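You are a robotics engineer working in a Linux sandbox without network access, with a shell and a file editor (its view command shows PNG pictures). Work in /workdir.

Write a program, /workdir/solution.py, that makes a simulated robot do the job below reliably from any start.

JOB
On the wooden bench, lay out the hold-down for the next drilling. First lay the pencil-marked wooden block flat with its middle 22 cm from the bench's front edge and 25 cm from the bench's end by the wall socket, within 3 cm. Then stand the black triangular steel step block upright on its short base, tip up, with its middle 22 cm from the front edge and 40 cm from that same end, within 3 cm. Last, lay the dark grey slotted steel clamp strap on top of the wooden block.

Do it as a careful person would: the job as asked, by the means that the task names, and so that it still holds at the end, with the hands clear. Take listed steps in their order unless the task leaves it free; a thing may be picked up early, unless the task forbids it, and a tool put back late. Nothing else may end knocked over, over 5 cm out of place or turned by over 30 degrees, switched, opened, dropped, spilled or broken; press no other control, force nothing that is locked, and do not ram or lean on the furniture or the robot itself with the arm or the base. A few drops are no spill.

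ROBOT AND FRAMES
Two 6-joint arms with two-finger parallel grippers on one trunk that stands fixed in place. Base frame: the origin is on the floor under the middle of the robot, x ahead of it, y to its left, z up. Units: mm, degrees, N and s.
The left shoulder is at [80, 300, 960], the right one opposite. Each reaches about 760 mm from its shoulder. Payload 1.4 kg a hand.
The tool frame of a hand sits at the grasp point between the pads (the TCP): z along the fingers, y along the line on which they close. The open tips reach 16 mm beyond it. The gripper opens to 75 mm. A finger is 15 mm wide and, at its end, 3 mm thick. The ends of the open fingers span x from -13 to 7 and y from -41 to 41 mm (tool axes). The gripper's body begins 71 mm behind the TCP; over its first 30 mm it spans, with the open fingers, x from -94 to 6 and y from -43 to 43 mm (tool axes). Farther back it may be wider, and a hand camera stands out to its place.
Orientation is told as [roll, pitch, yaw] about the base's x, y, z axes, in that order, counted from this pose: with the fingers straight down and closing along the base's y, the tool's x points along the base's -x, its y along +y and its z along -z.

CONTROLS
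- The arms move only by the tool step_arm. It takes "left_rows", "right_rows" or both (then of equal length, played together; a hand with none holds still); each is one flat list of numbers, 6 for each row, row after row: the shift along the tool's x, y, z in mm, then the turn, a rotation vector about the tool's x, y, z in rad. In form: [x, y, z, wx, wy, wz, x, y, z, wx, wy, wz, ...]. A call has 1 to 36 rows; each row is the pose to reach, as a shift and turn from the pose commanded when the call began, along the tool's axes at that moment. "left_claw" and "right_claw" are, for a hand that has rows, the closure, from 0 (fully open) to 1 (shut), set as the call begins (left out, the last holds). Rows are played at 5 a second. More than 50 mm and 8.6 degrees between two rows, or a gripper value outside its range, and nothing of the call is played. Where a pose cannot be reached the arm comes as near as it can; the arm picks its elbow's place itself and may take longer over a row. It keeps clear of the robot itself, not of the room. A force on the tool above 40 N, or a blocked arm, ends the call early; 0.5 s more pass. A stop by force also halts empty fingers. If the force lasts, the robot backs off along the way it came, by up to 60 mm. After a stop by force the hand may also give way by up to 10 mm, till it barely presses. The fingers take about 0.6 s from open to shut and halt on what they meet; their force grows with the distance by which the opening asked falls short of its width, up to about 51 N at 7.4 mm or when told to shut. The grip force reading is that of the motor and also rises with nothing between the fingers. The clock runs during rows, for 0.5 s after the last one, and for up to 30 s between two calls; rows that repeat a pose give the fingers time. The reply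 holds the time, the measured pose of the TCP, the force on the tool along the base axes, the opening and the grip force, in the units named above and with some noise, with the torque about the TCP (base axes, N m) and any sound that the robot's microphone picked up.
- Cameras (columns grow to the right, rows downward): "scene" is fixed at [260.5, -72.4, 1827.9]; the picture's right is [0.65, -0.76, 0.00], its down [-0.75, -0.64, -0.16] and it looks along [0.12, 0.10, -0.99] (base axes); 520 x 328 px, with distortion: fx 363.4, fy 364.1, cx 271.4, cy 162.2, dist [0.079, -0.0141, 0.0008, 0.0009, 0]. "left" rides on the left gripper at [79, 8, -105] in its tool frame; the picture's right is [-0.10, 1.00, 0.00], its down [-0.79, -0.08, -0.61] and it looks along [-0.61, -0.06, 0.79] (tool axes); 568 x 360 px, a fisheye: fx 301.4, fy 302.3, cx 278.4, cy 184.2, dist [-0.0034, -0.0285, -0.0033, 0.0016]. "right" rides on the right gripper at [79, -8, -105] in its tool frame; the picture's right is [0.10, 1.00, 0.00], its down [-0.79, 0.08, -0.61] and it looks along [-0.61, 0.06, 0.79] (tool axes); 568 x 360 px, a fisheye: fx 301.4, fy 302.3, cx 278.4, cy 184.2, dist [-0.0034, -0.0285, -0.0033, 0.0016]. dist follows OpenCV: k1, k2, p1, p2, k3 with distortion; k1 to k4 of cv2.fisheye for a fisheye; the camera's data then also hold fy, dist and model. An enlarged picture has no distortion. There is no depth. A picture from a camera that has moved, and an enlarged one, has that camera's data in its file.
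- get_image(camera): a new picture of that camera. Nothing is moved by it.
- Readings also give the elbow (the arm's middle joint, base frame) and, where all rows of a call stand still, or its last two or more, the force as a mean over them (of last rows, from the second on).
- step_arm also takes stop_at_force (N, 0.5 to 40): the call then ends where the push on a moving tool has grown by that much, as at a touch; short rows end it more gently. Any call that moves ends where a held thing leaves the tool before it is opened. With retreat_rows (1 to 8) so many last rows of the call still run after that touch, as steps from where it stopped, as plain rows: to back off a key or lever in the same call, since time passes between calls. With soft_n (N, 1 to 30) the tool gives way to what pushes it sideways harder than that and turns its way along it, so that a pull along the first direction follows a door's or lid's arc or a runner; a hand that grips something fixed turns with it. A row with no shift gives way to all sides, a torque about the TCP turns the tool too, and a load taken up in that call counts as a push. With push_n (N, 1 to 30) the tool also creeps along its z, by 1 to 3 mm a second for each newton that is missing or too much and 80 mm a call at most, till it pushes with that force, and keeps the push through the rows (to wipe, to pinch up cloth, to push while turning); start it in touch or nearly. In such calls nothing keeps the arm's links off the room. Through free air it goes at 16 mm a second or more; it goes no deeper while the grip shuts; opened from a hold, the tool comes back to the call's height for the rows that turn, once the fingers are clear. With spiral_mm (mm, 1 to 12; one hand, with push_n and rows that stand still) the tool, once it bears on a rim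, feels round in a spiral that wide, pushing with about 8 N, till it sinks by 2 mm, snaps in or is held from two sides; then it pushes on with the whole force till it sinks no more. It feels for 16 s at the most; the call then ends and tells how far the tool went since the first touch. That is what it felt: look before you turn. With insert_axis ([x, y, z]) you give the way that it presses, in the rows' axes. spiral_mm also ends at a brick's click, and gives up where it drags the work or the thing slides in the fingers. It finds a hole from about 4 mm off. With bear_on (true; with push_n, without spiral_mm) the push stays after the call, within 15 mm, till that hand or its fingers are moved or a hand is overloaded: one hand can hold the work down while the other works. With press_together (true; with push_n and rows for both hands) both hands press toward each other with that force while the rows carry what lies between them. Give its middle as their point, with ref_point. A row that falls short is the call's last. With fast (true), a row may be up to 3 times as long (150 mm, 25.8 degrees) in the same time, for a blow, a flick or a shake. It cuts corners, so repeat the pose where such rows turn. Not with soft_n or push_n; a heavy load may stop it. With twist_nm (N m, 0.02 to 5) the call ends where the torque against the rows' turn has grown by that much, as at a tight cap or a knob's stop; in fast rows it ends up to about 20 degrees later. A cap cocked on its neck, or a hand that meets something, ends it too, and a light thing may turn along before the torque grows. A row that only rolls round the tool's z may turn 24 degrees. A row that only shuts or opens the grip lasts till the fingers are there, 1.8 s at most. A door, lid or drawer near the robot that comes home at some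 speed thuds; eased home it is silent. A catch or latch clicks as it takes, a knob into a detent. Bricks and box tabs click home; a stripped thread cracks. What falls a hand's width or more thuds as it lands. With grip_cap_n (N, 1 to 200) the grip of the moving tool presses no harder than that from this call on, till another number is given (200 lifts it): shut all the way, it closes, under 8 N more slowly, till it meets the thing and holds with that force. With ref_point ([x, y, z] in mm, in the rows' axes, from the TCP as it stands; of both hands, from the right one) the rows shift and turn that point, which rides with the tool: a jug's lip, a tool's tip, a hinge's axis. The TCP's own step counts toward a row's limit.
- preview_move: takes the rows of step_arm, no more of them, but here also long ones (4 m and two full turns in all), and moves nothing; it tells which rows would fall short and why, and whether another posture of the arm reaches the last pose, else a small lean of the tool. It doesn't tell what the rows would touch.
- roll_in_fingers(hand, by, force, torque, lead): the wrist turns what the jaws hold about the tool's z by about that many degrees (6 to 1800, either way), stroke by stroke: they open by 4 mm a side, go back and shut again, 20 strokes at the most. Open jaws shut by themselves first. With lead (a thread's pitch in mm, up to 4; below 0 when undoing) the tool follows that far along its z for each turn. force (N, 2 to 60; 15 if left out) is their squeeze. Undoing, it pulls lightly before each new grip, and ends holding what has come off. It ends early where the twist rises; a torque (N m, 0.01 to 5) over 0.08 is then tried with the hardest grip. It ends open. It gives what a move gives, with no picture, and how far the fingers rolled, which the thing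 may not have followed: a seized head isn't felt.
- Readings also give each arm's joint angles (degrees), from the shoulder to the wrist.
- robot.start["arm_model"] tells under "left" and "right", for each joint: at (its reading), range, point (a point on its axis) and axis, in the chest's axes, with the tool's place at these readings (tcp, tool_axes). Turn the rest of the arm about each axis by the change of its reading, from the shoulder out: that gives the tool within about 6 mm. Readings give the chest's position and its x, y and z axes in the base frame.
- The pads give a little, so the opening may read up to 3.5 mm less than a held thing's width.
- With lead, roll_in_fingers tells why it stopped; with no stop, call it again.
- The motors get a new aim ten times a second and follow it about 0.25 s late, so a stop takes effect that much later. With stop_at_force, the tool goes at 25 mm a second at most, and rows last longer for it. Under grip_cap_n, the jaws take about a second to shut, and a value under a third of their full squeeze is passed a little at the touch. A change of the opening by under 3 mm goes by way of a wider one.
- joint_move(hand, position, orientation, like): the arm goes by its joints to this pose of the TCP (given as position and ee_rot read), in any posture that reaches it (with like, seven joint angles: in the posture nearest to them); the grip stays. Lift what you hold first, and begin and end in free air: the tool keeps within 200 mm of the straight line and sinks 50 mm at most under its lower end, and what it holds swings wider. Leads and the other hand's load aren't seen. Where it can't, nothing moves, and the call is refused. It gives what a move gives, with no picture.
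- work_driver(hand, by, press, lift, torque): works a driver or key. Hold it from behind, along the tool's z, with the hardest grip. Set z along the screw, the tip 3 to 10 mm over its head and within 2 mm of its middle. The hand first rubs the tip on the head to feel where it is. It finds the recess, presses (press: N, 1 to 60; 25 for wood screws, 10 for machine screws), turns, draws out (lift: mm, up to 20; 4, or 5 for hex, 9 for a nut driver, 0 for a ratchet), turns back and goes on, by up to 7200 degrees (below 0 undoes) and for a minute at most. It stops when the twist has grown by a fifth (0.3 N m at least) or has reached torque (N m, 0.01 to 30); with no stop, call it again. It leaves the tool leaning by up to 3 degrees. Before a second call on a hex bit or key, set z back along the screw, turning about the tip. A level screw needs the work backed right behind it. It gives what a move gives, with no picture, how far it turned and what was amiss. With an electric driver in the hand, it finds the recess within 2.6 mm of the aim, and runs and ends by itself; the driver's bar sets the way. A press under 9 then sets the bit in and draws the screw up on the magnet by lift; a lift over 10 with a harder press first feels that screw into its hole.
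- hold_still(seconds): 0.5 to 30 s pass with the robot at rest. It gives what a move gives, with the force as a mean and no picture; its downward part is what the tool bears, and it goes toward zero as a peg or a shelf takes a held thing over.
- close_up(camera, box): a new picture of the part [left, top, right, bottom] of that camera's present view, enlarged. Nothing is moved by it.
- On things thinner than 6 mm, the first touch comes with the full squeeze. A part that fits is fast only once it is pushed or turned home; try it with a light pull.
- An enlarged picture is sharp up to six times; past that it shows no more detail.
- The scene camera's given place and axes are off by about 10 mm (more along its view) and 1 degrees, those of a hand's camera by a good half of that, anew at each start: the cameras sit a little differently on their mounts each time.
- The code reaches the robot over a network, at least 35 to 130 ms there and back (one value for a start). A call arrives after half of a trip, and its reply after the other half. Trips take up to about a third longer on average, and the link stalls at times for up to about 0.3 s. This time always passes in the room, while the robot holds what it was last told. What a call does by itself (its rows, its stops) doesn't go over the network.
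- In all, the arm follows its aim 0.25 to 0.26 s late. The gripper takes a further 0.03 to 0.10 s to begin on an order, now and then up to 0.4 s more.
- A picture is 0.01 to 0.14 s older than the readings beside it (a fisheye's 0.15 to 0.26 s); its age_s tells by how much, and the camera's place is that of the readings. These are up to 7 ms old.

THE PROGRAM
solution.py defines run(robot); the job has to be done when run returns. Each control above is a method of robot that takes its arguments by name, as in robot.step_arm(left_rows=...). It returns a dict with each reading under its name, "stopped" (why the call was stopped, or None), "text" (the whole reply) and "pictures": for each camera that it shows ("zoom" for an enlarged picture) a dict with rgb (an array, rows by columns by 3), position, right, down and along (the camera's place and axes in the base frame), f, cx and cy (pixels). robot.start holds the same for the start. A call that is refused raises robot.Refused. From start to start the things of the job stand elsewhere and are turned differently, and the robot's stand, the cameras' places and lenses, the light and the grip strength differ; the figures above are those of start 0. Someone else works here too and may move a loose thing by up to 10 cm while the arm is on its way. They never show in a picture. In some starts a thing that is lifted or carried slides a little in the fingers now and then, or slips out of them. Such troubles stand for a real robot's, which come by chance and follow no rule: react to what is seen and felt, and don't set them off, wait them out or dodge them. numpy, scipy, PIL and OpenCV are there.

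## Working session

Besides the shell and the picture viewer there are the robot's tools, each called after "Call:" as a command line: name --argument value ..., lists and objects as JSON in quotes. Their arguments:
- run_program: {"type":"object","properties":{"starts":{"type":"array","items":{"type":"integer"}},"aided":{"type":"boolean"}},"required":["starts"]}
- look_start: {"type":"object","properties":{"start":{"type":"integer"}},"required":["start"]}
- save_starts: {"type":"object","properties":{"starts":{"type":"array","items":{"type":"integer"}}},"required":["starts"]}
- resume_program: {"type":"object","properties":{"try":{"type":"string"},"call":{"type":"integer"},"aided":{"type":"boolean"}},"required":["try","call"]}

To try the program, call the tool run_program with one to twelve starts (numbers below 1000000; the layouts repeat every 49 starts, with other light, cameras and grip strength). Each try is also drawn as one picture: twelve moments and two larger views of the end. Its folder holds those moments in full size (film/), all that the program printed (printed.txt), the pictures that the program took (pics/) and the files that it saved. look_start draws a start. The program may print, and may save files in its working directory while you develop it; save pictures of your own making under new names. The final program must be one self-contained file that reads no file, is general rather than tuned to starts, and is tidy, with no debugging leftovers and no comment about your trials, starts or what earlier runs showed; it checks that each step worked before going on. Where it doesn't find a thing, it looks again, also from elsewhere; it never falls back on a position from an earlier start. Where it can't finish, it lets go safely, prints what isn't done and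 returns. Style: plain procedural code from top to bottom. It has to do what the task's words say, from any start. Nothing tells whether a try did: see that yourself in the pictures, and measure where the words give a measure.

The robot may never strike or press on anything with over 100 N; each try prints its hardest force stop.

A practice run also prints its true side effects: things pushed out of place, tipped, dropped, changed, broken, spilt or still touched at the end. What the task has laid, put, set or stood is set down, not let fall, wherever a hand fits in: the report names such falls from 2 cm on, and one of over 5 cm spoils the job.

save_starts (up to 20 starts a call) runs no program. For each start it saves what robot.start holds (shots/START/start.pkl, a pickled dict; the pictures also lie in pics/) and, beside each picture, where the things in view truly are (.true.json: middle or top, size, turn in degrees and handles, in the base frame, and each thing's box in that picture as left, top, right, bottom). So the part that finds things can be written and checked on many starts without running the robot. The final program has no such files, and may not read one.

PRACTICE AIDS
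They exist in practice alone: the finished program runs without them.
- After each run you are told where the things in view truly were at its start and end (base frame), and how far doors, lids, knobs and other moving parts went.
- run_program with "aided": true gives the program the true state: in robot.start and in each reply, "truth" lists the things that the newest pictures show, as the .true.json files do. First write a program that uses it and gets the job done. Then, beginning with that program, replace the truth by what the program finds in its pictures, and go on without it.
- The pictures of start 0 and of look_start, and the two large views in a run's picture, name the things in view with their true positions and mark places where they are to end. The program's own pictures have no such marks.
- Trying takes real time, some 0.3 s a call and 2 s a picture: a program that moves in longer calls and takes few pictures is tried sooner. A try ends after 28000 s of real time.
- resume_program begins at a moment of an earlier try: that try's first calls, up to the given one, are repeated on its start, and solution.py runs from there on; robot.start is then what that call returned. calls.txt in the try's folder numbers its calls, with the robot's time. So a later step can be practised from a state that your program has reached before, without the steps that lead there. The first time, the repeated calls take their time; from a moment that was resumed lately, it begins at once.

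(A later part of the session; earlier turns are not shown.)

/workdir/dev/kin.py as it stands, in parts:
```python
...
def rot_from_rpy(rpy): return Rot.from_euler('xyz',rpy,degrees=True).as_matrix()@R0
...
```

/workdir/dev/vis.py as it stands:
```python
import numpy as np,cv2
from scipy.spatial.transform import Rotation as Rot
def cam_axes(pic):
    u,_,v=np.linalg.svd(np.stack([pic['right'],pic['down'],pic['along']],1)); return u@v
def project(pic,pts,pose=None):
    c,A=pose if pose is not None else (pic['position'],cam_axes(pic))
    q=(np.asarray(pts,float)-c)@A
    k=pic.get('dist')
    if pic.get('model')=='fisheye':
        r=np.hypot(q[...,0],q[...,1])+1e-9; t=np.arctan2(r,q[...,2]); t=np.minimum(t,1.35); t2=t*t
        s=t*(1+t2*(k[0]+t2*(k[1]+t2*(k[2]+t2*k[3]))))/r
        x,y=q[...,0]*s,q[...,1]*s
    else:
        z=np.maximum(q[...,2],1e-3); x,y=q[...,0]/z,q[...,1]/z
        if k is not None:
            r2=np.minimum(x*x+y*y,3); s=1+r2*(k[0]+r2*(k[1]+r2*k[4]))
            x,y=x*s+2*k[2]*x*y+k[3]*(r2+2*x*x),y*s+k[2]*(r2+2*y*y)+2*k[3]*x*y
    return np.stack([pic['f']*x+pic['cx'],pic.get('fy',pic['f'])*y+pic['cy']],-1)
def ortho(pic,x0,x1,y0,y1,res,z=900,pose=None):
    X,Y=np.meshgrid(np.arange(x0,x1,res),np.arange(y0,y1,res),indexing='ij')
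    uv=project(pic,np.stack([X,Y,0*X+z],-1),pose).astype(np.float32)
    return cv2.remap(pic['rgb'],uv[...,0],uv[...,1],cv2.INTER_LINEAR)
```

Call:
run_program --starts '[5,8,11,12,23,25,35,45]' --aided true

```text
start 5: the program ran to its end; ended at 52 s after 44 calls; force stops 0; side effects: none; picture: runs/007_start5/film.png
truly, at the start (base frame, mm): wooden block middle [467.0, 116.0, 909.0], turned 0.0 degrees; side bench top top [693.0, -450.0, 900.0], turned -90.0 degrees; steel step block middle [428.0, -37.0, 913.0], turned -176.0 degrees; steel clamp strap middle [487.0, -348.0, 910.0], turned -95.0 degrees; left side bench drawer middle [566.0, -121.0, 778.0], slid to 0.0 (shut 0.0, open 415.0); microfibre cloth middle [570.0, -508.0, 903.0], its own corners [[451.0, -642.0, 903.0], [694.0, -629.0, 904.0], [684.0, -383.0, 903.0], [440.0, -395.0, 904.0]], 100% lying open; spare cap screw middle [468.0, -690.0, 916.0], turned 0.0 degrees
truly, at the end (base frame, mm): wooden block middle [467.0, 116.0, 909.0], turned 0.0 degrees; side bench top top [693.0, -450.0, 900.0], turned -90.0 degrees; steel step block middle [428.0, -37.0, 913.0], turned -176.0 degrees; steel clamp strap middle [487.0, -348.0, 910.0], turned -95.0 degrees; left side bench drawer middle [566.0, -121.0, 778.0], slid to 0.0 (shut 0.0, open 415.0); pack two catch middle [782.0, 0.0, 973.0], turned to -0.0 degrees (shut 0.0, open 9.0); battery charger middle [818.0, 0.0, 929.0], turned -90.0 degrees; drill battery middle [838.0, 0.0, 975.0], turned -90.0 degrees; g clamp screw middle [836.0, -157.0, 912.0], turned to -0.0 degrees (shut 5000.0, open 0.0)
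truly, parts that move: left side bench drawer slides from 0 (shut) to 415 (open) mm: 0 at the start, 0 to 0 on the way, 0 at the end; pack two catch turns from 0 (shut) to 9 (open) degrees: -0 at the start, -0 to -0 on the way, -0 at the end; g clamp screw turns from 5000 (shut) to 0 (open) degrees: -0 at the start, -0 to -0 on the way, -0 at the end; g clamp pad slides from -25 (shut) to 42 (open) mm: -0 at the start, -0 to -0 on the way, -0 at the end

start 8: the program ran to its end; ended at 58 s after 48 calls; force stops 0; side effects: none; picture: runs/007_start8/film.png
truly, at the start (base frame, mm): wooden block middle [547.0, 231.0, 909.0], turned 0.0 degrees; side bench top top [743.0, -500.0, 900.0], turned -90.0 degrees; steel step block middle [478.0, -87.0, 913.0], turned -176.0 degrees; steel clamp strap middle [472.0, -206.0, 910.0], turned 176.0 degrees; left side bench drawer middle [616.0, -171.0, 778.0], slid to 0.0 (shut 0.0, open 415.0); microfibre cloth middle [620.0, -558.0, 903.0], its own corners [[501.0, -692.0, 903.0], [744.0, -679.0, 904.0], [734.0, -433.0, 903.0], [490.0, -445.0, 904.0]], 100% lying open
truly, at the end (base frame, mm): wooden block middle [547.0, 231.0, 909.0], turned 0.0 degrees; side bench top top [743.0, -500.0, 900.0], turned -90.0 degrees; steel step block middle [478.0, -87.0, 913.0], turned -176.0 degrees; steel clamp strap middle [472.0, -206.0, 910.0], turned 176.0 degrees; left side bench drawer middle [616.0, -171.0, 778.0], slid to 0.0 (shut 0.0, open 415.0); pack two catch middle [832.0, -50.0, 973.0], turned to -0.0 degrees (shut 0.0, open 9.0); battery charger middle [868.0, -50.0, 929.0], turned -90.0 degrees; drill battery middle [888.0, -50.0, 975.0], turned -90.0 degrees; g clamp screw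 middle [886.0, -207.0, 912.0], turned to -0.0 degrees (shut 5000.0, open 0.0)
truly, parts that move: left side bench drawer slides from 0 (shut) to 415 (open) mm: 0 at the start, 0 to 0 on the way, 0 at the end; pack two catch turns from 0 (shut) to 9 (open) degrees: -0 at the start, -0 to -0 on the way, -0 at the end; g clamp screw turns from 5000 (shut) to 0 (open) degrees: -0 at the start, -0 to -0 on the way, -0 at the end; g clamp pad slides from -25 (shut) to 42 (open) mm: -0 at the start, -0 to -0 on the way, -0 at the end

start 11: the program ran to its end; ended at 53 s after 41 calls; force stops 0; side effects: none; picture: runs/007_start11/film.png
truly, at the start (base frame, mm): wooden block middle [336.0, 146.0, 909.0], turned 45.0 degrees; side bench top top [950.0, -182.0, 900.0], turned -45.0 degrees; steel step block middle [471.0, -77.0, 913.0], turned -131.0 degrees; steel clamp strap middle [548.0, -114.0, 910.0], turned 117.0 degrees; battery charger cord middle [701.0, 428.0, 936.0]; left side bench drawer middle [628.0, -39.0, 778.0], slid to 0.0 (shut 0.0, open 415.0); pack two catch middle [695.0, 200.0, 973.0], turned to -0.0 degrees (shut 0.0, open 9.0); battery charger middle [720.0, 225.0, 929.0], turned -45.0 degrees; battery charger plug middle [699.0, 515.0, 1100.0], turned -45.0 degrees; drill battery middle [734.0, 239.0, 975.0], turned -45.0 degrees
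truly, at the end (base frame, mm): wooden block middle [336.0, 146.0, 909.0], turned 45.0 degrees; side bench top top [950.0, -182.0, 900.0], turned -45.0 degrees; steel step block middle [471.0, -77.0, 913.0], turned -131.0 degrees; steel clamp strap middle [548.0, -114.0, 910.0], turned 117.0 degrees; left side bench drawer middle [628.0, -39.0, 778.0], slid to 0.0 (shut 0.0, open 415.0); pack two catch middle [695.0, 200.0, 973.0], turned to -0.0 degrees (shut 0.0, open 9.0); battery charger middle [720.0, 225.0, 929.0], turned -45.0 degrees; drill battery middle [734.0, 239.0, 975.0], turned -45.0 degrees; g clamp screw middle [843.0, 127.0, 912.0], turned to -0.0 degrees (shut 5000.0, open 0.0)
truly, parts that move: left side bench drawer slides from 0 (shut) to 415 (open) mm: 0 at the start, 0 to 0 on the way, 0 at the end; pack two catch turns from 0 (shut) to 9 (open) degrees: -0 at the start, -0 to -0 on the way, -0 at the end; g clamp screw turns from 5000 (shut) to 0 (open) degrees: -0 at the start, -0 to -0 on the way, -0 at the end; g clamp pad slides from -25 (shut) to 42 (open) mm: -0 at the start, -0 to -0 on the way, -0 at the end

start 12: the program ran to its end; ended at 53 s after 41 calls; force stops 0; side effects: none; picture: runs/007_start12/film.png
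truly, at the start (base frame, mm): wooden block middle [555.0, 308.0, 909.0], turned 0.0 degrees; side bench top top [743.0, -400.0, 900.0], turned -90.0 degrees; steel step block middle [478.0, 13.0, 913.0], turned -176.0 degrees; steel clamp strap middle [582.0, -264.0, 910.0], turned 113.0 degrees; microfibre cloth middle [620.0, -458.0, 903.0], its own corners [[501.0, -592.0, 903.0], [744.0, -579.0, 904.0], [734.0, -333.0, 903.0], [490.0, -345.0, 904.0]], 100% lying open; spare cap screw middle [518.0, -640.0, 916.0], turned 0.0 degrees; left side bench drawer middle [616.0, -71.0, 778.0], slid to 0.0 (shut 0.0, open 415.0)
truly, at the end (base frame, mm): wooden block middle [555.0, 308.0, 909.0], turned 0.0 degrees; side bench top top [743.0, -400.0, 900.0], turned -90.0 degrees; steel step block middle [478.0, 13.0, 913.0], turned -176.0 degrees; steel clamp strap middle [582.0, -264.0, 910.0], turned 113.0 degrees; left side bench drawer middle [616.0, -71.0, 778.0], slid to 0.0 (shut 0.0, open 415.0); pack two catch middle [832.0, 50.0, 973.0], turned to -0.0 degrees (shut 0.0, open 9.0); battery charger middle [868.0, 50.0, 929.0], turned -90.0 degrees; drill battery middle [888.0, 50.0, 975.0], turned -90.0 degrees; g clamp screw middle [886.0, -107.0, 912.0], turned to -0.0 degrees (shut 5000.0, open 0.0)
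truly, parts that move: left side bench drawer slides from 0 (shut) to 415 (open) mm: 0 at the start, 0 to 0 on the way, 0 at the end; pack two catch turns from 0 (shut) to 9 (open) degrees: -0 at the start, -0 to -0 on the way, -0 at the end; g clamp screw turns from 5000 (shut) to 0 (open) degrees: -0 at the start, -0 to -0 on the way, -0 at the end; g clamp pad slides from -25 (shut) to 42 (open) mm: -0 at the start, -0 to -0 on the way, -0 at the end

start 23: the program ran to its end; ended at 59 s after 47 calls; force stops 0; side effects: none; picture: runs/007_start23/film.png
truly, at the start (base frame, mm): wooden block middle [479.0, 83.0, 909.0], turned 0.0 degrees; side bench top top [693.0, -450.0, 900.0], turned -90.0 degrees; steel step block middle [428.0, -37.0, 913.0], turned -176.0 degrees; steel clamp strap middle [442.0, -255.0, 910.0], turned -150.0 degrees; microfibre cloth middle [570.0, -508.0, 903.0], its own corners [[451.0, -642.0, 903.0], [694.0, -629.0, 904.0], [684.0, -383.0, 903.0], [440.0, -395.0, 904.0]], 100% lying open; left side bench drawer middle [566.0, -121.0, 778.0], slid to 0.0 (shut 0.0, open 415.0); spare cap screw middle [468.0, -690.0, 916.0], turned 0.0 degrees
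truly, at the end (base frame, mm): wooden block middle [479.0, 83.0, 909.0], turned 0.0 degrees; side bench top top [693.0, -450.0, 900.0], turned -90.0 degrees; steel step block middle [428.0, -37.0, 913.0], turned -176.0 degrees; steel clamp strap middle [442.0, -255.0, 910.0], turned -150.0 degrees; left side bench drawer middle [566.0, -121.0, 778.0], slid to 0.0 (shut 0.0, open 415.0); pack two catch middle [782.0, 0.0, 973.0], turned to -0.0 degrees (shut 0.0, open 9.0); battery charger middle [818.0, 0.0, 929.0], turned -90.0 degrees; drill battery middle [838.0, 0.0, 975.0], turned -90.0 degrees; g clamp screw middle [836.0, -157.0, 912.0], turned to -0.0 degrees (shut 5000.0, open 0.0)
truly, parts that move: left side bench drawer slides from 0 (shut) to 415 (open) mm: 0 at the start, 0 to 0 on the way, 0 at the end; pack two catch turns from 0 (shut) to 9 (open) degrees: -0 at the start, -0 to -0 on the way, -0 at the end; g clamp screw turns from 5000 (shut) to 0 (open) degrees: -0 at the start, -0 to -0 on the way, -0 at the end; g clamp pad slides from -25 (shut) to 42 (open) mm: -0 at the start, -0 to -0 on the way, -0 at the end

start 25: the program ran to its end; ended at 55 s after 45 calls; force stops 0; side effects: none; picture: runs/007_start25/film.png
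truly, at the start (base frame, mm): wooden block middle [597.0, 193.0, 909.0], turned 0.0 degrees; side bench top top [793.0, -350.0, 900.0], turned -90.0 degrees; steel step block middle [528.0, 63.0, 913.0], turned -176.0 degrees; steel clamp strap middle [517.0, -198.0, 910.0], turned -51.0 degrees; microfibre cloth middle [670.0, -408.0, 903.0], its own corners [[551.0, -542.0, 903.0], [794.0, -529.0, 904.0], [784.0, -283.0, 903.0], [540.0, -295.0, 904.0]], 100% lying open; spare cap screw middle [568.0, -590.0, 916.0], turned 0.0 degrees; left side bench drawer middle [666.0, -21.0, 778.0], slid to 0.0 (shut 0.0, open 415.0)
truly, at the end (base frame, mm): wooden block middle [597.0, 193.0, 909.0], turned 0.0 degrees; side bench top top [793.0, -350.0, 900.0], turned -90.0 degrees; steel step block middle [528.0, 63.0, 913.0], turned -176.0 degrees; steel clamp strap middle [517.0, -198.0, 910.0], turned -51.0 degrees; left side bench drawer middle [666.0, -21.0, 778.0], slid to 0.0 (shut 0.0, open 415.0); pack two catch middle [882.0, 100.0, 973.0], turned to -0.0 degrees (shut 0.0, open 9.0); battery charger middle [918.0, 100.0, 929.0], turned -90.0 degrees; drill battery middle [938.0, 100.0, 975.0], turned -90.0 degrees
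truly, parts that move: left side bench drawer slides from 0 (shut) to 415 (open) mm: 0 at the start, 0 to 0 on the way, 0 at the end; pack two catch turns from 0 (shut) to 9 (open) degrees: -0 at the start, -0 to -0 on the way, -0 at the end; g clamp screw turns from 5000 (shut) to 0 (open) degrees: -0 at the start, -0 to -0 on the way, -0 at the end; g clamp pad slides from -25 (shut) to 42 (open) mm: -0 at the start, -0 to -0 on the way, -0 at the end

start 35: the program ran to its end; ended at 51 s after 44 calls; force stops 0; side effects: none; picture: runs/007_start35/film.png
truly, at the start (base frame, mm): wooden block middle [471.0, 175.0, 909.0], turned 0.0 degrees; side bench top top [693.0, -450.0, 900.0], turned -90.0 degrees; steel step block middle [428.0, -37.0, 913.0], turned -176.0 degrees; steel clamp strap middle [441.0, -163.0, 910.0], turned 87.0 degrees; left side bench drawer middle [566.0, -121.0, 778.0], slid to 0.0 (shut 0.0, open 415.0); microfibre cloth middle [570.0, -508.0, 903.0], its own corners [[451.0, -642.0, 903.0], [694.0, -629.0, 904.0], [684.0, -383.0, 903.0], [440.0, -395.0, 904.0]], 100% lying open; spare cap screw middle [468.0, -690.0, 916.0], turned 0.0 degrees
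truly, at the end (base frame, mm): wooden block middle [471.0, 175.0, 909.0], turned 0.0 degrees; side bench top top [693.0, -450.0, 900.0], turned -90.0 degrees; steel step block middle [428.0, -37.0, 913.0], turned -176.0 degrees; steel clamp strap middle [441.0, -163.0, 910.0], turned 87.0 degrees; left side bench drawer middle [566.0, -121.0, 778.0], slid to 0.0 (shut 0.0, open 415.0); pack two catch middle [782.0, 0.0, 973.0], turned to -0.0 degrees (shut 0.0, open 9.0); battery charger middle [818.0, 0.0, 929.0], turned -90.0 degrees; drill battery middle [838.0, 0.0, 975.0], turned -90.0 degrees; g clamp screw middle [836.0, -157.0, 912.0], turned to -0.0 degrees (shut 5000.0, open 0.0)
truly, parts that move: left side bench drawer slides from 0 (shut) to 415 (open) mm: 0 at the start, 0 to 0 on the way, 0 at the end; pack two catch turns from 0 (shut) to 9 (open) degrees: -0 at the start, -0 to -0 on the way, -0 at the end; g clamp screw turns from 5000 (shut) to 0 (open) degrees: -0 at the start, -0 to -0 on the way, -0 at the end

start 45: the program ran to its end; ended at 55 s after 44 calls; force stops 0; side effects: none; picture: runs/007_start45/film.png
truly, at the start (base frame, mm): wooden block middle [419.0, 23.0, 909.0], turned 0.0 degrees; side bench top top [643.0, -500.0, 900.0], turned -90.0 degrees; steel step block middle [378.0, -87.0, 913.0], turned -176.0 degrees; steel clamp strap middle [366.0, -263.0, 910.0], turned -33.0 degrees; microfibre cloth middle [520.0, -558.0, 903.0], its own corners [[401.0, -692.0, 903.0], [644.0, -679.0, 904.0], [634.0, -433.0, 903.0], [390.0, -445.0, 904.0]], 100% lying open; spare cap screw middle [418.0, -740.0, 916.0], turned 0.0 degrees
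truly, at the end (base frame, mm): wooden block middle [419.0, 23.0, 909.0], turned 0.0 degrees; side bench top top [643.0, -500.0, 900.0], turned -90.0 degrees; steel step block middle [401.0, -146.0, 913.0], turned -126.0 degrees; steel clamp strap middle [366.0, -263.0, 910.0], turned -33.0 degrees; left side bench drawer middle [516.0, -171.0, 778.0], slid to 0.0 (shut 0.0, open 415.0); pack two catch middle [732.0, -50.0, 973.0], turned to -0.0 degrees (shut 0.0, open 9.0); battery charger middle [768.0, -50.0, 929.0], turned -90.0 degrees; drill battery middle [788.0, -50.0, 975.0], turned -90.0 degrees; g clamp screw middle [786.0, -207.0, 912.0], turned to -0.0 degrees (shut 5000.0, open 0.0)
truly, parts that move: pack two catch turns from 0 (shut) to 9 (open) degrees: -0 at the start, -0 to -0 on the way, -0 at the end; left side bench drawer slides from 0 (shut) to 415 (open) mm: 0 at the start, 0 to 0 on the way, 0 at the end; g clamp screw turns from 5000 (shut) to 0 (open) degrees: -0 at the start, -0 to -0 on the way, -0 at the end; g clamp pad slides from -25 (shut) to 42 (open) mm: -0 at the start, -0 to -0 on the way, -0 at the end
```

```bash
cd /workdir/dev; cat > reg.py <<'E'
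from vis import *
from kin import *
import pickle,glob,time
from scipy.optimize import least_squares
X0,Y0,NX,NY=140,-520,760,980
GX,GY=np.meshgrid(X0+np.arange(NX,dtype=float),Y0+np.arange(NY,dtype=float),indexing='ij')
GRID=np.stack([GX,GY,0*GX+900],-1)
def build_map(tiles):
    acc=np.zeros((NX,NY,3),np.float32);w=np.zeros((NX,NY),np.float32)
    for p in tiles:
        uv=project(p,GRID).astype(np.float32);h,wd=p['rgb'].shape[:2]
        k=np.clip(np.minimum(np.minimum(uv[...,0],wd-1-uv[...,0]),np.minimum(uv[...,1],h-1-uv[...,1])),0,30)
        acc+=cv2.remap(p['rgb'],uv[...,0],uv[...,1],cv2.INTER_CUBIC)*k[...,None];w+=k
    return acc/np.maximum(w,1e-6)[...,None],w>0
def load(run):
    return dict(pickle.load(open(f'/workdir/runs/{run}/log.pkl','rb')))
RUNS=['007_start%d'%i for i in (5,8,11,12,23,25,35,45)]
if __name__=='__main__':
    ims=[]
    for r in RUNS:
        L=load(r)
        m,v=build_map([x['pictures']['zoom'] for k,x in L.items() if k.startswith('tile')])
        ims.append(cv2.resize(m,None,fx=.5,fy=.5,interpolation=cv2.INTER_AREA))
    cv2.imwrite('/tmp/a.png',np.vstack([np.hstack(ims[:4]),np.hstack(ims[4:])])[...,::-1])
    ims=[]
    for r in RUNS[1::2]:
        L=load(r)
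        ims.append(np.hstack([cv2.resize(list(L['h%d'%i]['pictures'].values())[0]['rgb'],None,fx=.6,fy=.6,interpolation=cv2.INTER_AREA) for i in (0,1,2,5,6)]))
    cv2.imwrite('/tmp/b.png',np.vstack(ims)[...,::-1])
E
python3 reg.py; grep -h "err" ../runs/007_start25/out.txt | cut -c1-130 | head -20
```

```text
left t 1.6 cmd [ 356.9  297.2 1010. ] err [-0.1  0.2 -5.2] [-0.3  1.  -0.2] F [-0.4, 0.0, -3.7] w 74.9 0.1 None []
left t 5.1 cmd [ 141.7  482.6 1020. ] err [0.9 0.  0.2] [-0.1  0.3 -0.2] F [1.4, 0.2, 1.6] w 74.9 0.0 None []
right t 6.7 cmd [ 354.2 -301.9 1010. ] err [-0.8 -0.7 -4.9] [-0.1  0.9 -0.1] F [0.2, 0.7, -3.5] w 74.9 0.0 None []
right t 10.1 cmd [ 141.7 -482.6 1020. ] err [ 0.  -0.5  1.4] [ 0.3  0.5 -0.1] F [2.3, -1.7, 1.0] w 74.9 0.2 None []
left t 14.8 cmd [ 522.5  280.3 1060. ] err [-2.1 -0.5  2.7] [-0.1 -0.3 -0. ] F [-6.1, 0.7, -3.2] w 74.9 0.0 None []
left t 17.5 cmd [ 597.  193. 1000.] err [-2.2  1.2  5.2] [-0.2 -0.1 -0.1] F [-5.2, 1.3, -2.2] w 74.9 0.1 None []
left t 20.2 cmd [ 650.6  164.4 1000. ] err [-1.9  3.9  4. ] [0.  0.1 0.9] F [1.7, -1.3, 0.8] w 74.9 0.1 None []
left t 23.4 cmd [ 513.1   70.5 1030. ] err [ 0.6 -0.5 -8.6] [ 0.3  0.8 -0.3] F [-7.2, 3.9, -5.9] w 74.9 0.0 None []
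left t 26.9 cmd [528.  63. 990.] err [ 0.5 -0.  -5.1] [0.1 0.8 0.1] F [3.4, -1.8, 0.8] w 74.9 0.1 None []
left t 30.4 cmd [ 350.  250. 1060.] err [ 2.8 -1.3  0.2] [ 0.3 -0.8  0.3] F [2.0, -1.8, 2.2] w 74.9 0.0 None []
left t 33.9 cmd [ 177.   476.8 1023.5] err [ 1.3  1.8 -0. ] [ 0.1  0.  -0.2] F [2.3, 0.8, 3.4] w 74.9 0.0 None []
left t 35.1 cmd [ 141.7  482.6 1020. ] err [ 1.8  1.9 -0.4] [0.3 0.1 0.1] F [4.1, 3.8, 3.9] w 74.9 0.2 None []
right t 38.5 cmd [ 342.8 -298.7 1053.5] err [-2.6  0.1 -1. ] [0.2 0.5 0.5] F [-3.5, -0.8, -4.6] w 74.9 0.1 None []
right t 39.5 cmd [ 350. -250. 1060.] err [-4.1 -0.8 -0.8] [-0.   0.5  0.2] F [-4.9, -1.9, -4.3] w 74.9 0.0 None []
right t 42.6 cmd [ 507.8  -90.4 1060. ] err [-1.5 -3.6  4. ] [-0.2 -0.1 -0.6] F [-5.0, -1.4, -2.1] w 74.9 0.1 None []
right t 46.3 cmd [ 517. -198. 1000.] err [ 0.3  0.7 -4.4] [-0.2  0.7 -0.3] F [2.7, 1.6, -0.5] w 74.9 0.1 None []
right t 50.0 cmd [ 631.9  -28.1 1020. ] err [-4.3 -2.7  4.9] [-0.   0.4  0.5] F [-8.5, -4.5, -2.5] w 74.9 0.0 None []
right t 53.3 cmd [513.1  51.5 990. ] err [0.7 0.2 1.3] [ 0.4 -0.5  0.5] F [0.0, -0.7, 0.0] w 74.9 0.0 None [][ WARN:0@2.525] global loadsave.cpp:1063 imwrite_ Unsupported depth image for selected encoder is fallbacked to CV_8U.
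```

View /tmp/a.png

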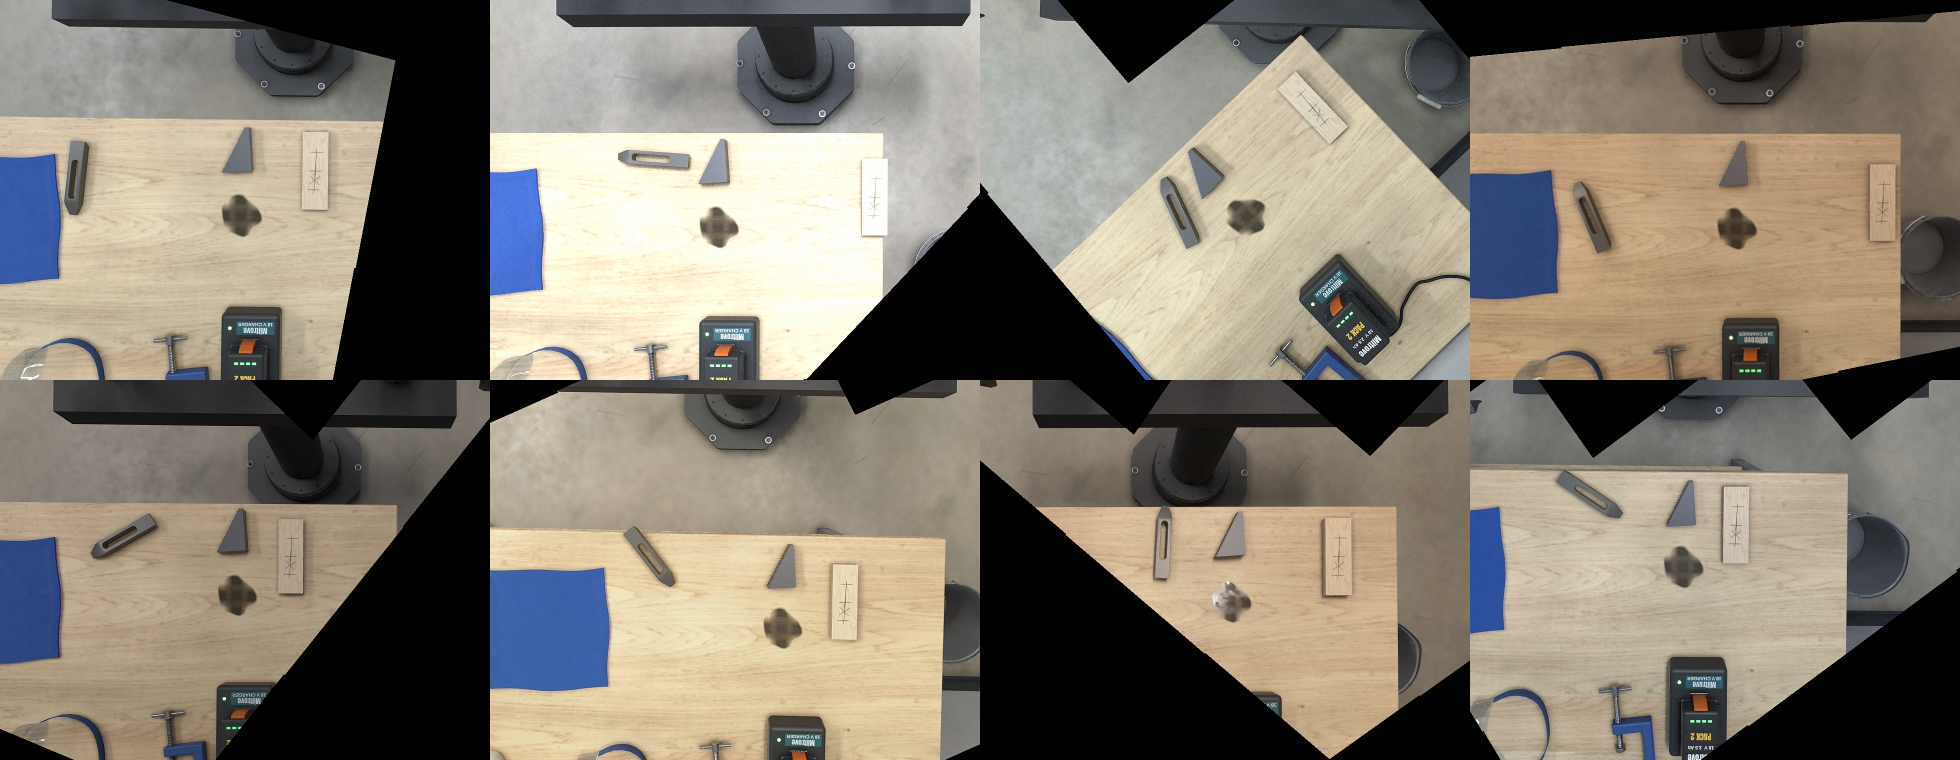

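View /tmp/b.png

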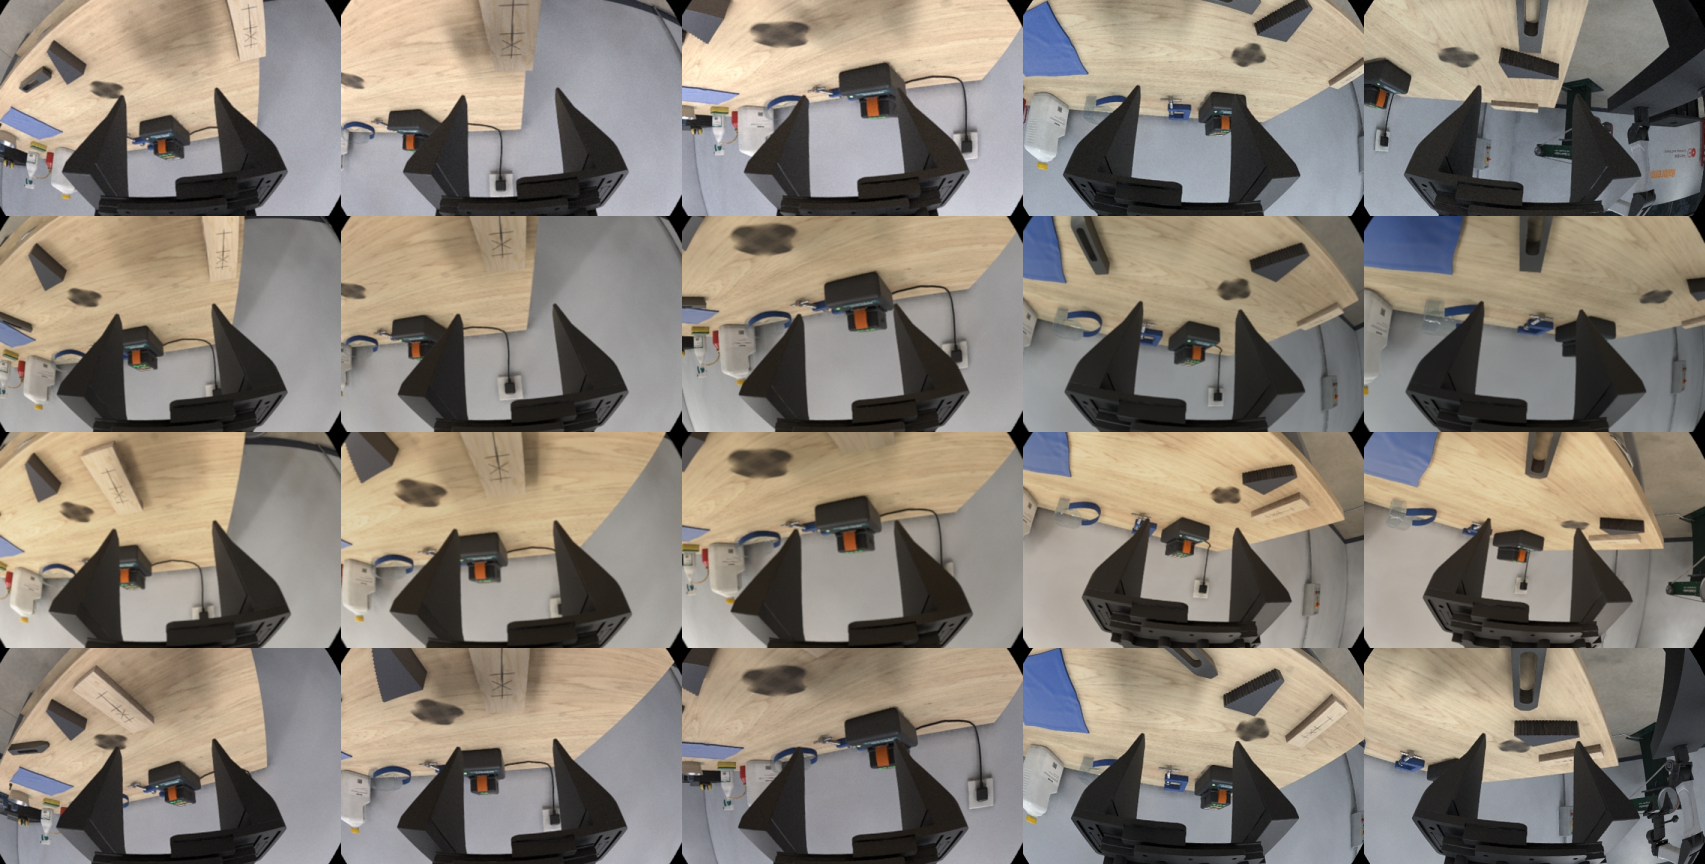

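```bash
cd /workdir/dev; cat > reg2.py <<'E'
from reg import *
def blur(a,s): return cv2.GaussianBlur(a,(0,0),s)
def grain(rgb,mask):
    g=np.log(rgb[...,2]*.7+rgb[...,1]*.3+8).astype(np.float32); m=mask.astype(np.float32)
    d=(blur(g*m,1.0)/(blur(m,1.0)+1e-3)-blur(g*m,4)/(blur(m,4)+1e-3))*m
    sd=np.sqrt(blur(d*d,6)/(blur(m,6)+1e-3))
    return d/(sd+.5*np.median(sd[mask]))
def woodmask(rgb,valid):
    s=blur(rgb.astype(np.float32),1.5)+4
    warm=np.log(s[...,0]/s[...,2]); lum=s.mean(-1)
    return valid&(warm>0.08)&(lum>.3*np.percentile(lum[valid],80))
def rays(pic,uv):
    uv=np.asarray(uv,float); x=(uv[...,0]-pic['cx'])/pic['f']; y=(uv[...,1]-pic['cy'])/pic.get('fy',pic['f'])
    if pic.get('model')=='fisheye':
        k=pic['dist'];d=np.hypot(x,y)+1e-9;t=d.copy()
        for _ in range(8): t=d/(1+t**2*(k[0]+t**2*(k[1]+t**2*(k[2]+t**2*k[3]))))
        return np.stack([x/d*np.sin(t),y/d*np.sin(t),np.cos(t)],-1)
    return np.stack([x,y,np.ones_like(x)],-1)
def warp(pic,pose):
    c,A=pose;i0=int(np.clip(c[0]-X0-400,0,NX));j0=int(np.clip(c[1]-Y0-400,0,NY))
    uv=project(pic,GRID,pose).astype(np.float32)
    h,w=pic['rgb'].shape[:2]
    d=np.linalg.norm(GRID-c,axis=-1); res=d*d/(c[2]-900)/pic['f']
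    ok=(uv[...,0]>2)&(uv[...,0]<w-3)&(uv[...,1]>2)&(uv[...,1]<h-3)&(res<3.0)&((GRID-c)@A[:,2]>.45*d)
    im=cv2.remap(blur(pic['rgb'].astype(np.float32),.7),uv[...,0],uv[...,1],cv2.INTER_LINEAR)
    m=cv2.erode(woodmask(im,ok).astype(np.uint8),np.ones((5,5),np.uint8))>0
    return grain(im,m),m,im
def match(G,g,m,half,search,stride):
    cov=cv2.blur(m.astype(np.float32),(2*half+1,)*2);out=[]
    Gp=cv2.copyMakeBorder(G,search,search,search,search,cv2.BORDER_CONSTANT)
    for i in range(half,NX-half-1,stride):
        for j in range(half,NY-half-1,stride):
            if cov[i,j]<.8: continue
            s=cv2.matchTemplate(Gp[i-half:i+half+1+2*search,j-half:j+half+1+2*search],g[i-half:i+half+1,j-half:j+half+1],cv2.TM_CCORR_NORMED)
            a,b=np.unravel_index(s.argmax(),s.shape)
            if not(0<a<2*search and 0<b<2*search):continue
            da=.5*(s[a-1,b]-s[a+1,b])/(s[a-1,b]+s[a+1,b]-2*s[a,b]-1e-9);db=.5*(s[a,b-1]-s[a,b+1])/(s[a,b-1]+s[a,b+1]-2*s[a,b]-1e-9)
            out.append([i+X0,j+Y0,i+X0+a+da-search,j+Y0+b+db-search,s[a,b]])
    return np.array(out).reshape(-1,5)
def moved(pose,x): return pose[0]+x[:3],Rot.from_rotvec(np.radians(x[3:])).as_matrix()@pose[1]
def hit(pose,r):
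    d=r@pose[1].T; return pose[0][:2]+d[:,:2]*((900-pose[0][2])/np.minimum(d[:,2:],-1e-3))
def register(G,pic,prior,guess=None,verbose=False):
    pose=guess or prior;info=[]
    for half,search,stride,tol in((20,55,12,3),(16,12,10,2),(14,4,10,1.5)):
        g,m,im=warp(pic,pose)
        M=match(G,g,m,half,search,stride)
        if len(M)<8: return None,info
        H,inl=cv2.findHomography(M[:,:2],M[:,2:4],cv2.RANSAC,tol,maxIters=20000,confidence=.999)
        inl=inl.ravel()>0
        r=(np.c_[M[:,:2],np.full(len(M),900)]-pose[0])@pose[1]
        x0=np.r_[pose[0]-prior[0],np.degrees(Rot.from_matrix(pose[1]@prior[1].T).as_rotvec())]
        f=lambda x:np.r_[(hit(moved(prior,x),r[inl])-M[inl,2:4]).ravel(),x/[20,20,10,4,4,4]]
        x=least_squares(f,x0,loss='soft_l1').x
        pose=moved(prior,x);e=np.linalg.norm(hit(pose,r)-M[:,2:4],axis=1)
        info.append((len(M),int((e<tol).sum()),round(float(np.median(M[:,4])),2)))
    return pose,info
if __name__=='__main__':
    np.set_printoptions(suppress=True,linewidth=200)
    res={}
    for run in RUNS:
        L=load(run)
        mp,v=build_map([x['pictures']['zoom'] for k,x in L.items() if k.startswith('tile')])
        G=grain(mp,woodmask(mp,v))
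        for k in [k for k in L if k[0]=='h']:
            (h,pic),=L[k]['pictures'].items();t=time.time()
            prior=(pic['position'],cam_axes(pic))
            pose,info=register(G,pic,prior)
            if pose is None: print(run[4:],k,'fail');continue
            dR=pose[1]@prior[1].T;tcp=np.array(L[k][h+'_position']);Rt=rot_from_rpy(L[k][h+'_ee_rot'])
            print(run[9:],k,h[0],info[0][:2],info[2],'dtcp',(pose[0]+dR@(tcp-prior[0])-tcp).round(1),'rot tool',np.degrees(Rt.T@Rot.from_matrix(dR).as_rotvec()).round(1))
            res[run,k]=(pose,info)
    pickle.dump(res,open('reg.pkl','wb'))
E
time python3 reg2.py
```

```text
Traceback (most recent call last):
  File "/workdir/dev/reg2.py", line 70, in <module>
    dR=pose[1]@prior[1].T;tcp=np.array(L[k][h+'_position']);Rt=rot_from_rpy(L[k][h+'_ee_rot'])
                                       ~~~~^^^^^^^^^^^^^^^
KeyError: 'left_position'

real	0m1.927s
user	0m1.871s
sys	0m0.261s
```

```bash
cd /workdir/dev; python3 - <<'E'
s=open('reg2.py').read()
s=s.replace("tcp=np.array(L[k][h+'_position']);Rt=rot_from_rpy(L[k][h+'_ee_rot'])","S=L['start'];Rs=rot_from_rpy(S[h+'_ee_rot']);Rt=prior[1]@cam_axes(S['pictures'][h]).T@Rs;tcp=prior[0]-Rt@Rs.T@(S['pictures'][h]['position']-S[h+'_position'])")
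open('reg2.py','w').write(s)
E
time python3 reg2.py; python3 -c "
from reg import *
for r in RUNS[:4]:
  S=load(r)['start']
  for h in SIDE:
    Rs=rot_from_rpy(S[h+'_ee_rot']);p=S['pictures'][h];print(h,(Rs.T@(p['position']-S[h+'_position'])).round(1),(Rs.T@p['along']).round(3),p['f'])
print(load(r)['h0'].keys())"
```

```text
5 h0 l (548, 247) (655, 578, 0.84) dtcp [5.2 6.1 1. ] rot tool [0.3 5.1 1.8]
5 h1 l (416, 140) (552, 511, 0.87) dtcp [ 6.   6.8 -4.9] rot tool [-1.6  4.5  3.2]
5 h2 l (351, 116) (622, 596, 0.91) dtcp [  7.2   5.9 -11.4] rot tool [0.6 5.3 1.9]
5 h3 l (621, 281) (900, 817, 0.9) dtcp [ 6.9 11.4 -3.1] rot tool [-3.2  3.4  4. ]
5 h4 l (294, 42) (415, 372, 0.87) dtcp [ 8.4 10.8 -8.8] rot tool [-2.6  3.3  4.9]
5 h5 r (623, 556) (871, 845, 0.9) dtcp [14.9 -7.6  3.2] rot tool [-0.8 -0.5 -1.1]
5 h6 r (258, 251) (398, 393, 0.92) dtcp [ 13.7 -14.3   3.3] rot tool [-1.1 -0.5 -1.3]
5 h7 r (361, 331) (525, 518, 0.88) dtcp [17.5 -9.5  4.8] rot tool [-0.9 -0.4 -1.6]
5 h8 r (325, 229) (402, 366, 0.88) dtcp [17.5 -7.9  0.6] rot tool [-0.8  0.5 -1.4]
8 h0 l (615, 121) (405, 217, 0.42) dtcp [-19.5  14.    2.4] rot tool [-0.9  0.4 -2.3]
8 h1 l (304, 26) (183, 82, 0.22) dtcp [-12.4   9.6  -0.7] rot tool [ 0.5  1.6 -1.1]
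8 h2 l (353, 177) (371, 295, 0.58) dtcp [-20.8  16.   -2.2] rot tool [-1.   0.2 -2. ]
8 h3 l (474, 110) (346, 209, 0.43) dtcp [-18.5  12.3  -3.5] rot tool [-1.1 -0.4 -2. ]
8 h4 l (237, 45) (182, 113, 0.42) dtcp [-18.7  13.1  -3.6] rot tool [-0.9 -0.2 -1.9]
8 h5 r (645, 145) (643, 505, 0.61) dtcp [-14.6  23.    7. ] rot tool [-0.9 -4.6  4.1]
8 h6 r (198, 107) (252, 210, 0.69) dtcp [-20.3  19.7   5.8] rot tool [ 3.6 -0.9  1.7]
8 h7 r (303, 27) (354, 338, 0.72) dtcp [-18.   18.6  13.3] rot tool [-0.4 -4.2  3.9]
8 h8 r (283, 25) (209, 134, 0.47) dtcp [-15.3  22.9   9.7] rot tool [-2.2 -3.2  5. ]
11 h0 l (473, 305) (710, 635, 0.8) dtcp [13.8 -6.5 -7.2] rot tool [ 3.5 -1.9 -3.3]
11 h1 l (391, 192) (573, 472, 0.79) dtcp [17.5  2.6 -9.5] rot tool [ 2.5  2.3 -4.3]
11 h2 l (310, 204) (489, 450, 0.8) dtcp [18.1 -7.8 -1.9] rot tool [ 4.3 -1.8 -3.1]
11 h3 r (573, 526) (916, 816, 0.8) dtcp [  1.9 -11.2  -3.3] rot tool [1.  2.7 0.3]
11 h4 r (353, 288) (653, 622, 0.82) dtcp [  5.3 -14.3  -5.8] rot tool [0.9 3.1 0.4]
11 h5 r (326, 217) (588, 584, 0.81) dtcp [  8.4 -17.1  -9.8] rot tool [ 1.2  3.  -0.2]
11 h6 r (239, 145) (450, 409, 0.79) dtcp [  6.1 -12.1  -7. ] rot tool [0.7 3.  0.6]
12 h0 l (627, 475) (852, 776, 0.85) dtcp [-14.7  -5.8   4.6] rot tool [-1.8 -2.6  0.8]
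12 h1 l (346, 250) (465, 441, 0.85) dtcp [-15.2  -6.8   4.8] rot tool [-1.6 -2.6  0.8]
12 h2 l (383, 278) (589, 582, 0.84) dtcp [-16.2  -8.5   4.6] rot tool [-1.6 -2.5  1. ]
12 h3 l (696, 568) (961, 919, 0.86) dtcp [-17.2 -12.6   3.3] rot tool [-0.5 -2.9  0.3]
12 h4 l (344, 195) (486, 459, 0.83) dtcp [-18.1 -11.8   4.4] rot tool [-0.6 -2.8 -0. ]
12 h5 r (643, 554) (920, 854, 0.86) dtcp [-10.2 -10.1   0.9] rot tool [0.3 0.6 1.1]
12 h6 r (343, 338) (550, 530, 0.88) dtcp [-10.2  -9.8   0.4] rot tool [-0.3  0.5  1.2]
12 h7 r (360, 360) (583, 575, 0.85) dtcp [-10.2  -8.1  -1.4] rot tool [0.  0.8 0.8]
12 h8 r (320, 320) (514, 493, 0.86) dtcp [ -9.2 -10.9  -1.7] rot tool [0.6 0.5 0.4]
23 h0 l (595, 130) (587, 471, 0.82) dtcp [ 22.  -22.7  -8.3] rot tool [-1.   3.2  6.5]
23 h1 l (422, 74) (566, 476, 0.86) dtcp [ 21.2 -15.8  -8.4] rot tool [-2.3  2.3  7.9]
23 h2 l (346, 70) (490, 469, 0.89) dtcp [ 16.7 -20.9 -12.2] rot tool [-0.7  3.3  7. ]
23 h3 l (593, 82) (757, 674, 0.85) dtcp [ 23.8 -11.1  -9.2] rot tool [-3.2  1.6  8.3]
23 h4 l (289, 26) (323, 268, 0.85) dtcp [ 24.7 -11.4 -10. ] rot tool [-2.8  1.4  9.1]
23 h5 r (656, 501) (866, 728, 0.84) dtcp [ 16.9 -13.1   3.2] rot tool [ 2.8  1.6 -1.9]
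23 h6 r (403, 294) (579, 495, 0.85) dtcp [ 16.9 -13.6   5.5] rot tool [ 1.3 -2.2 -2.8]
23 h7 r (366, 314) (556, 512, 0.77) dtcp [ 13.1 -15.4   0.6] rot tool [ 2.7  1.7 -2.1]
23 h8 r (327, 137) (386, 307, 0.79) dtcp [ 20.4 -16.5   1.9] rot tool [ 3.3 -0.1 -2.9]
25 h0 l (619, 441) (835, 717, 0.78) dtcp [-8.  -6.3 -5.7] rot tool [1.  0.1 3.3]
25 h1 l (522, 416) (723, 659, 0.8) dtcp [-11.1  -5.2  -5.5] rot tool [1.  0.3 3.3]
25 h2 l (387, 369) (579, 569, 0.8) dtcp [-12.2  -6.1  -5. ] rot tool [1.1 0.2 3.2]
25 h3 l (664, 498) (836, 748, 0.85) dtcp [-12.3  -2.8  -7.9] rot tool [0.6 0.3 3.4]
25 h4 l (324, 207) (455, 369, 0.82) dtcp [-12.7  -1.6  -6.5] rot tool [0.9 0.4 3.3]
25 h5 r (613, 162) (694, 623, 0.88) dtcp [-33.5  -1.6   9.5] rot tool [ 2.2 -4.5 -0.9]
25 h6 r (388, 45) (289, 204, 0.86) dtcp [-33.2  -3.8  11.2] rot tool [ 3.6 -3.6 -2.4]
25 h7 r (256, 54) (228, 203, 0.79) dtcp [-40.8  -6.8   8.9] rot tool [ 2.5 -4.6 -1.4]
25 h8 r (305, 57) (339, 290, 0.84) dtcp [-38.8   2.6   9. ] rot tool [ 0.5 -3.8  0.6]
35 h0 l (853, 459) (911, 661, 0.69) dtcp [37.9 12.8  0.1] rot tool [-1.6  0.4  0.8]
35 h1 l (577, 357) (654, 521, 0.71) dtcp [38.  18.   1.1] rot tool [-1.6  0.2  1. ]
35 h2 l (392, 333) (604, 534, 0.74) dtcp [40.  11.6  2.1] rot tool [-1.9  0.8  1.1]
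35 h3 l (648, 414) (799, 636, 0.7) dtcp [40.4 13.5 -1.9] rot tool [-2.2 -0.8  1.4]
35 h4 l (311, 171) (388, 292, 0.74) dtcp [40.3 14.1  0.2] rot tool [-2.3 -0.7  1.7]
35 h5 r (611, 329) (561, 418, 0.77) dtcp [20.2  4.3  1.3] rot tool [-1.  -0.4  2.2]
35 h6 r (397, 233) (407, 324, 0.75) dtcp [20.4  5.7 -0. ] rot tool [-0.6  0.1  1.8]
35 h7 r (296, 218) (327, 295, 0.79) dtcp [20.1  7.3 -1.9] rot tool [-0.9 -0.2  1.9]
35 h8 r (290, 219) (385, 322, 0.77) dtcp [20.3  6.7 -1.7] rot tool [-0.1  0.   1.3]
45 h0 l (663, 417) (788, 650, 0.77) dtcp [  4.5 -13.7  -1.2] rot tool [-2.9 -1.2 -1.2]
45 h1 l (508, 406) (667, 613, 0.81) dtcp [  3.  -16.   -1.1] rot tool [-1.7 -2.6 -1.5]
45 h2 l (409, 402) (591, 579, 0.8) dtcp [  1.5 -17.   -2.3] rot tool [-2.3 -1.  -1.1]
45 h3 l (626, 471) (768, 665, 0.8) dtcp [  1.3 -18.   -1.7] rot tool [-1.2 -3.  -1.5]
45 h4 l (275, 128) (287, 174, 0.68) dtcp [  1.3 -17.7  -2.4] rot tool [-1.3 -2.8 -1.6]
45 h5 r (628, 464) (926, 836, 0.85) dtcp [  0.  -18.8  -2.7] rot tool [2.6 4.  1.9]
45 h6 r (307, 73) (465, 433, 0.87) dtcp [ -0.8 -17.5  -4.3] rot tool [-1.4  3.7  4. ]
45 h7 r (351, 99) (633, 600, 0.83) dtcp [  2.  -20.9 -10.4] rot tool [2.2 4.2 1.6]
45 h8 r (272, 107) (341, 207, 0.73) dtcp [  5.9 -24.1  -6.9] rot tool [ 4.3  2.  -0.6]
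left [  78.9    8.3 -106.1] [-0.611 -0.06   0.789] 301.4
right [  79.1   -7.5 -104.6] [-0.61   0.059  0.79 ] 301.4
left [  78.6    8.6 -106.3] [-0.609 -0.059  0.791] 301.4
right [  79.3   -7.6 -104.6] [-0.608  0.06   0.791] 301.4
left [  78.3    7.  -106.4] [-0.609 -0.059  0.791] 301.4
right [  79.4   -7.7 -104.7] [-0.609  0.059  0.791] 301.4
left [  79.1    7.6 -105.9] [-0.608 -0.061  0.792] 301.4
right [  79.2   -7.5 -104.5] [-0.608  0.059  0.792] 301.4
dict_keys(['stopped', 'text', 'taken', 'truth', 'pictures'])
real	1m7.239s
user	1m6.970s
sys	0m2.854s
```

```bash
cd /workdir/dev; cat > shape.py <<'E'
from reg2 import *
L=load('005_start0')
def view(pic,c,yaw,z,hx,hy,s=5):
    U,V=np.meshgrid(np.arange(-hx,hx,1/s),np.arange(hy,-hy,-1/s))
    P=np.stack([U,V,0*U],-1)@rz(yaw).T+[c[0],c[1],z]
    uv=project(pic,P).astype(np.float32)
    im=cv2.remap(pic['rgb'],uv[...,0],uv[...,1],cv2.INTER_CUBIC)[...,::-1].copy()
    for u in range(-hx,hx,10):
        for v in range(-hy,hy+1,10): cv2.circle(im,((u+hx)*s,(hy-v)*s),2 if u*v else 3,(0,0,255) if u*v else (0,255,0),-1)
    return im
a=view(L['z1']['pictures']['zoom'],(485.2,182.5),1.1,918,90,40)
b=view(L['z2']['pictures']['zoom'],(444.5,-28),5+180,925,90,40)
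c=view(L['z3']['pictures']['zoom'],(425,-144),-27,920,90,40)
l=L['l3']['pictures']['left']['rgb'][20:220,0:400];l=cv2.resize((255*(l/255.)**.6).astype(np.uint8),(800,400),interpolation=cv2.INTER_CUBIC)[::-1,::-1,::-1]
M=load('007_start11');m=M['h6']['pictures']['right']['rgb'][0:200,0:400];m=cv2.resize((255*(m/255.)**.6).astype(np.uint8),(800,400),interpolation=cv2.INTER_CUBIC)[::-1,::-1,::-1]
M=load('007_start8');n=M['h8']['pictures']['right']['rgb'][0:200,0:400];n=cv2.resize((255*(n/255.)**.6).astype(np.uint8),(800,400),interpolation=cv2.INTER_CUBIC)[::-1,::-1,::-1]
cv2.imwrite('/tmp/a.png',np.hstack([np.vstack([a,b,c]),np.vstack([l,m,n])]))
E
python3 shape.py
```

```text
(no output)
```

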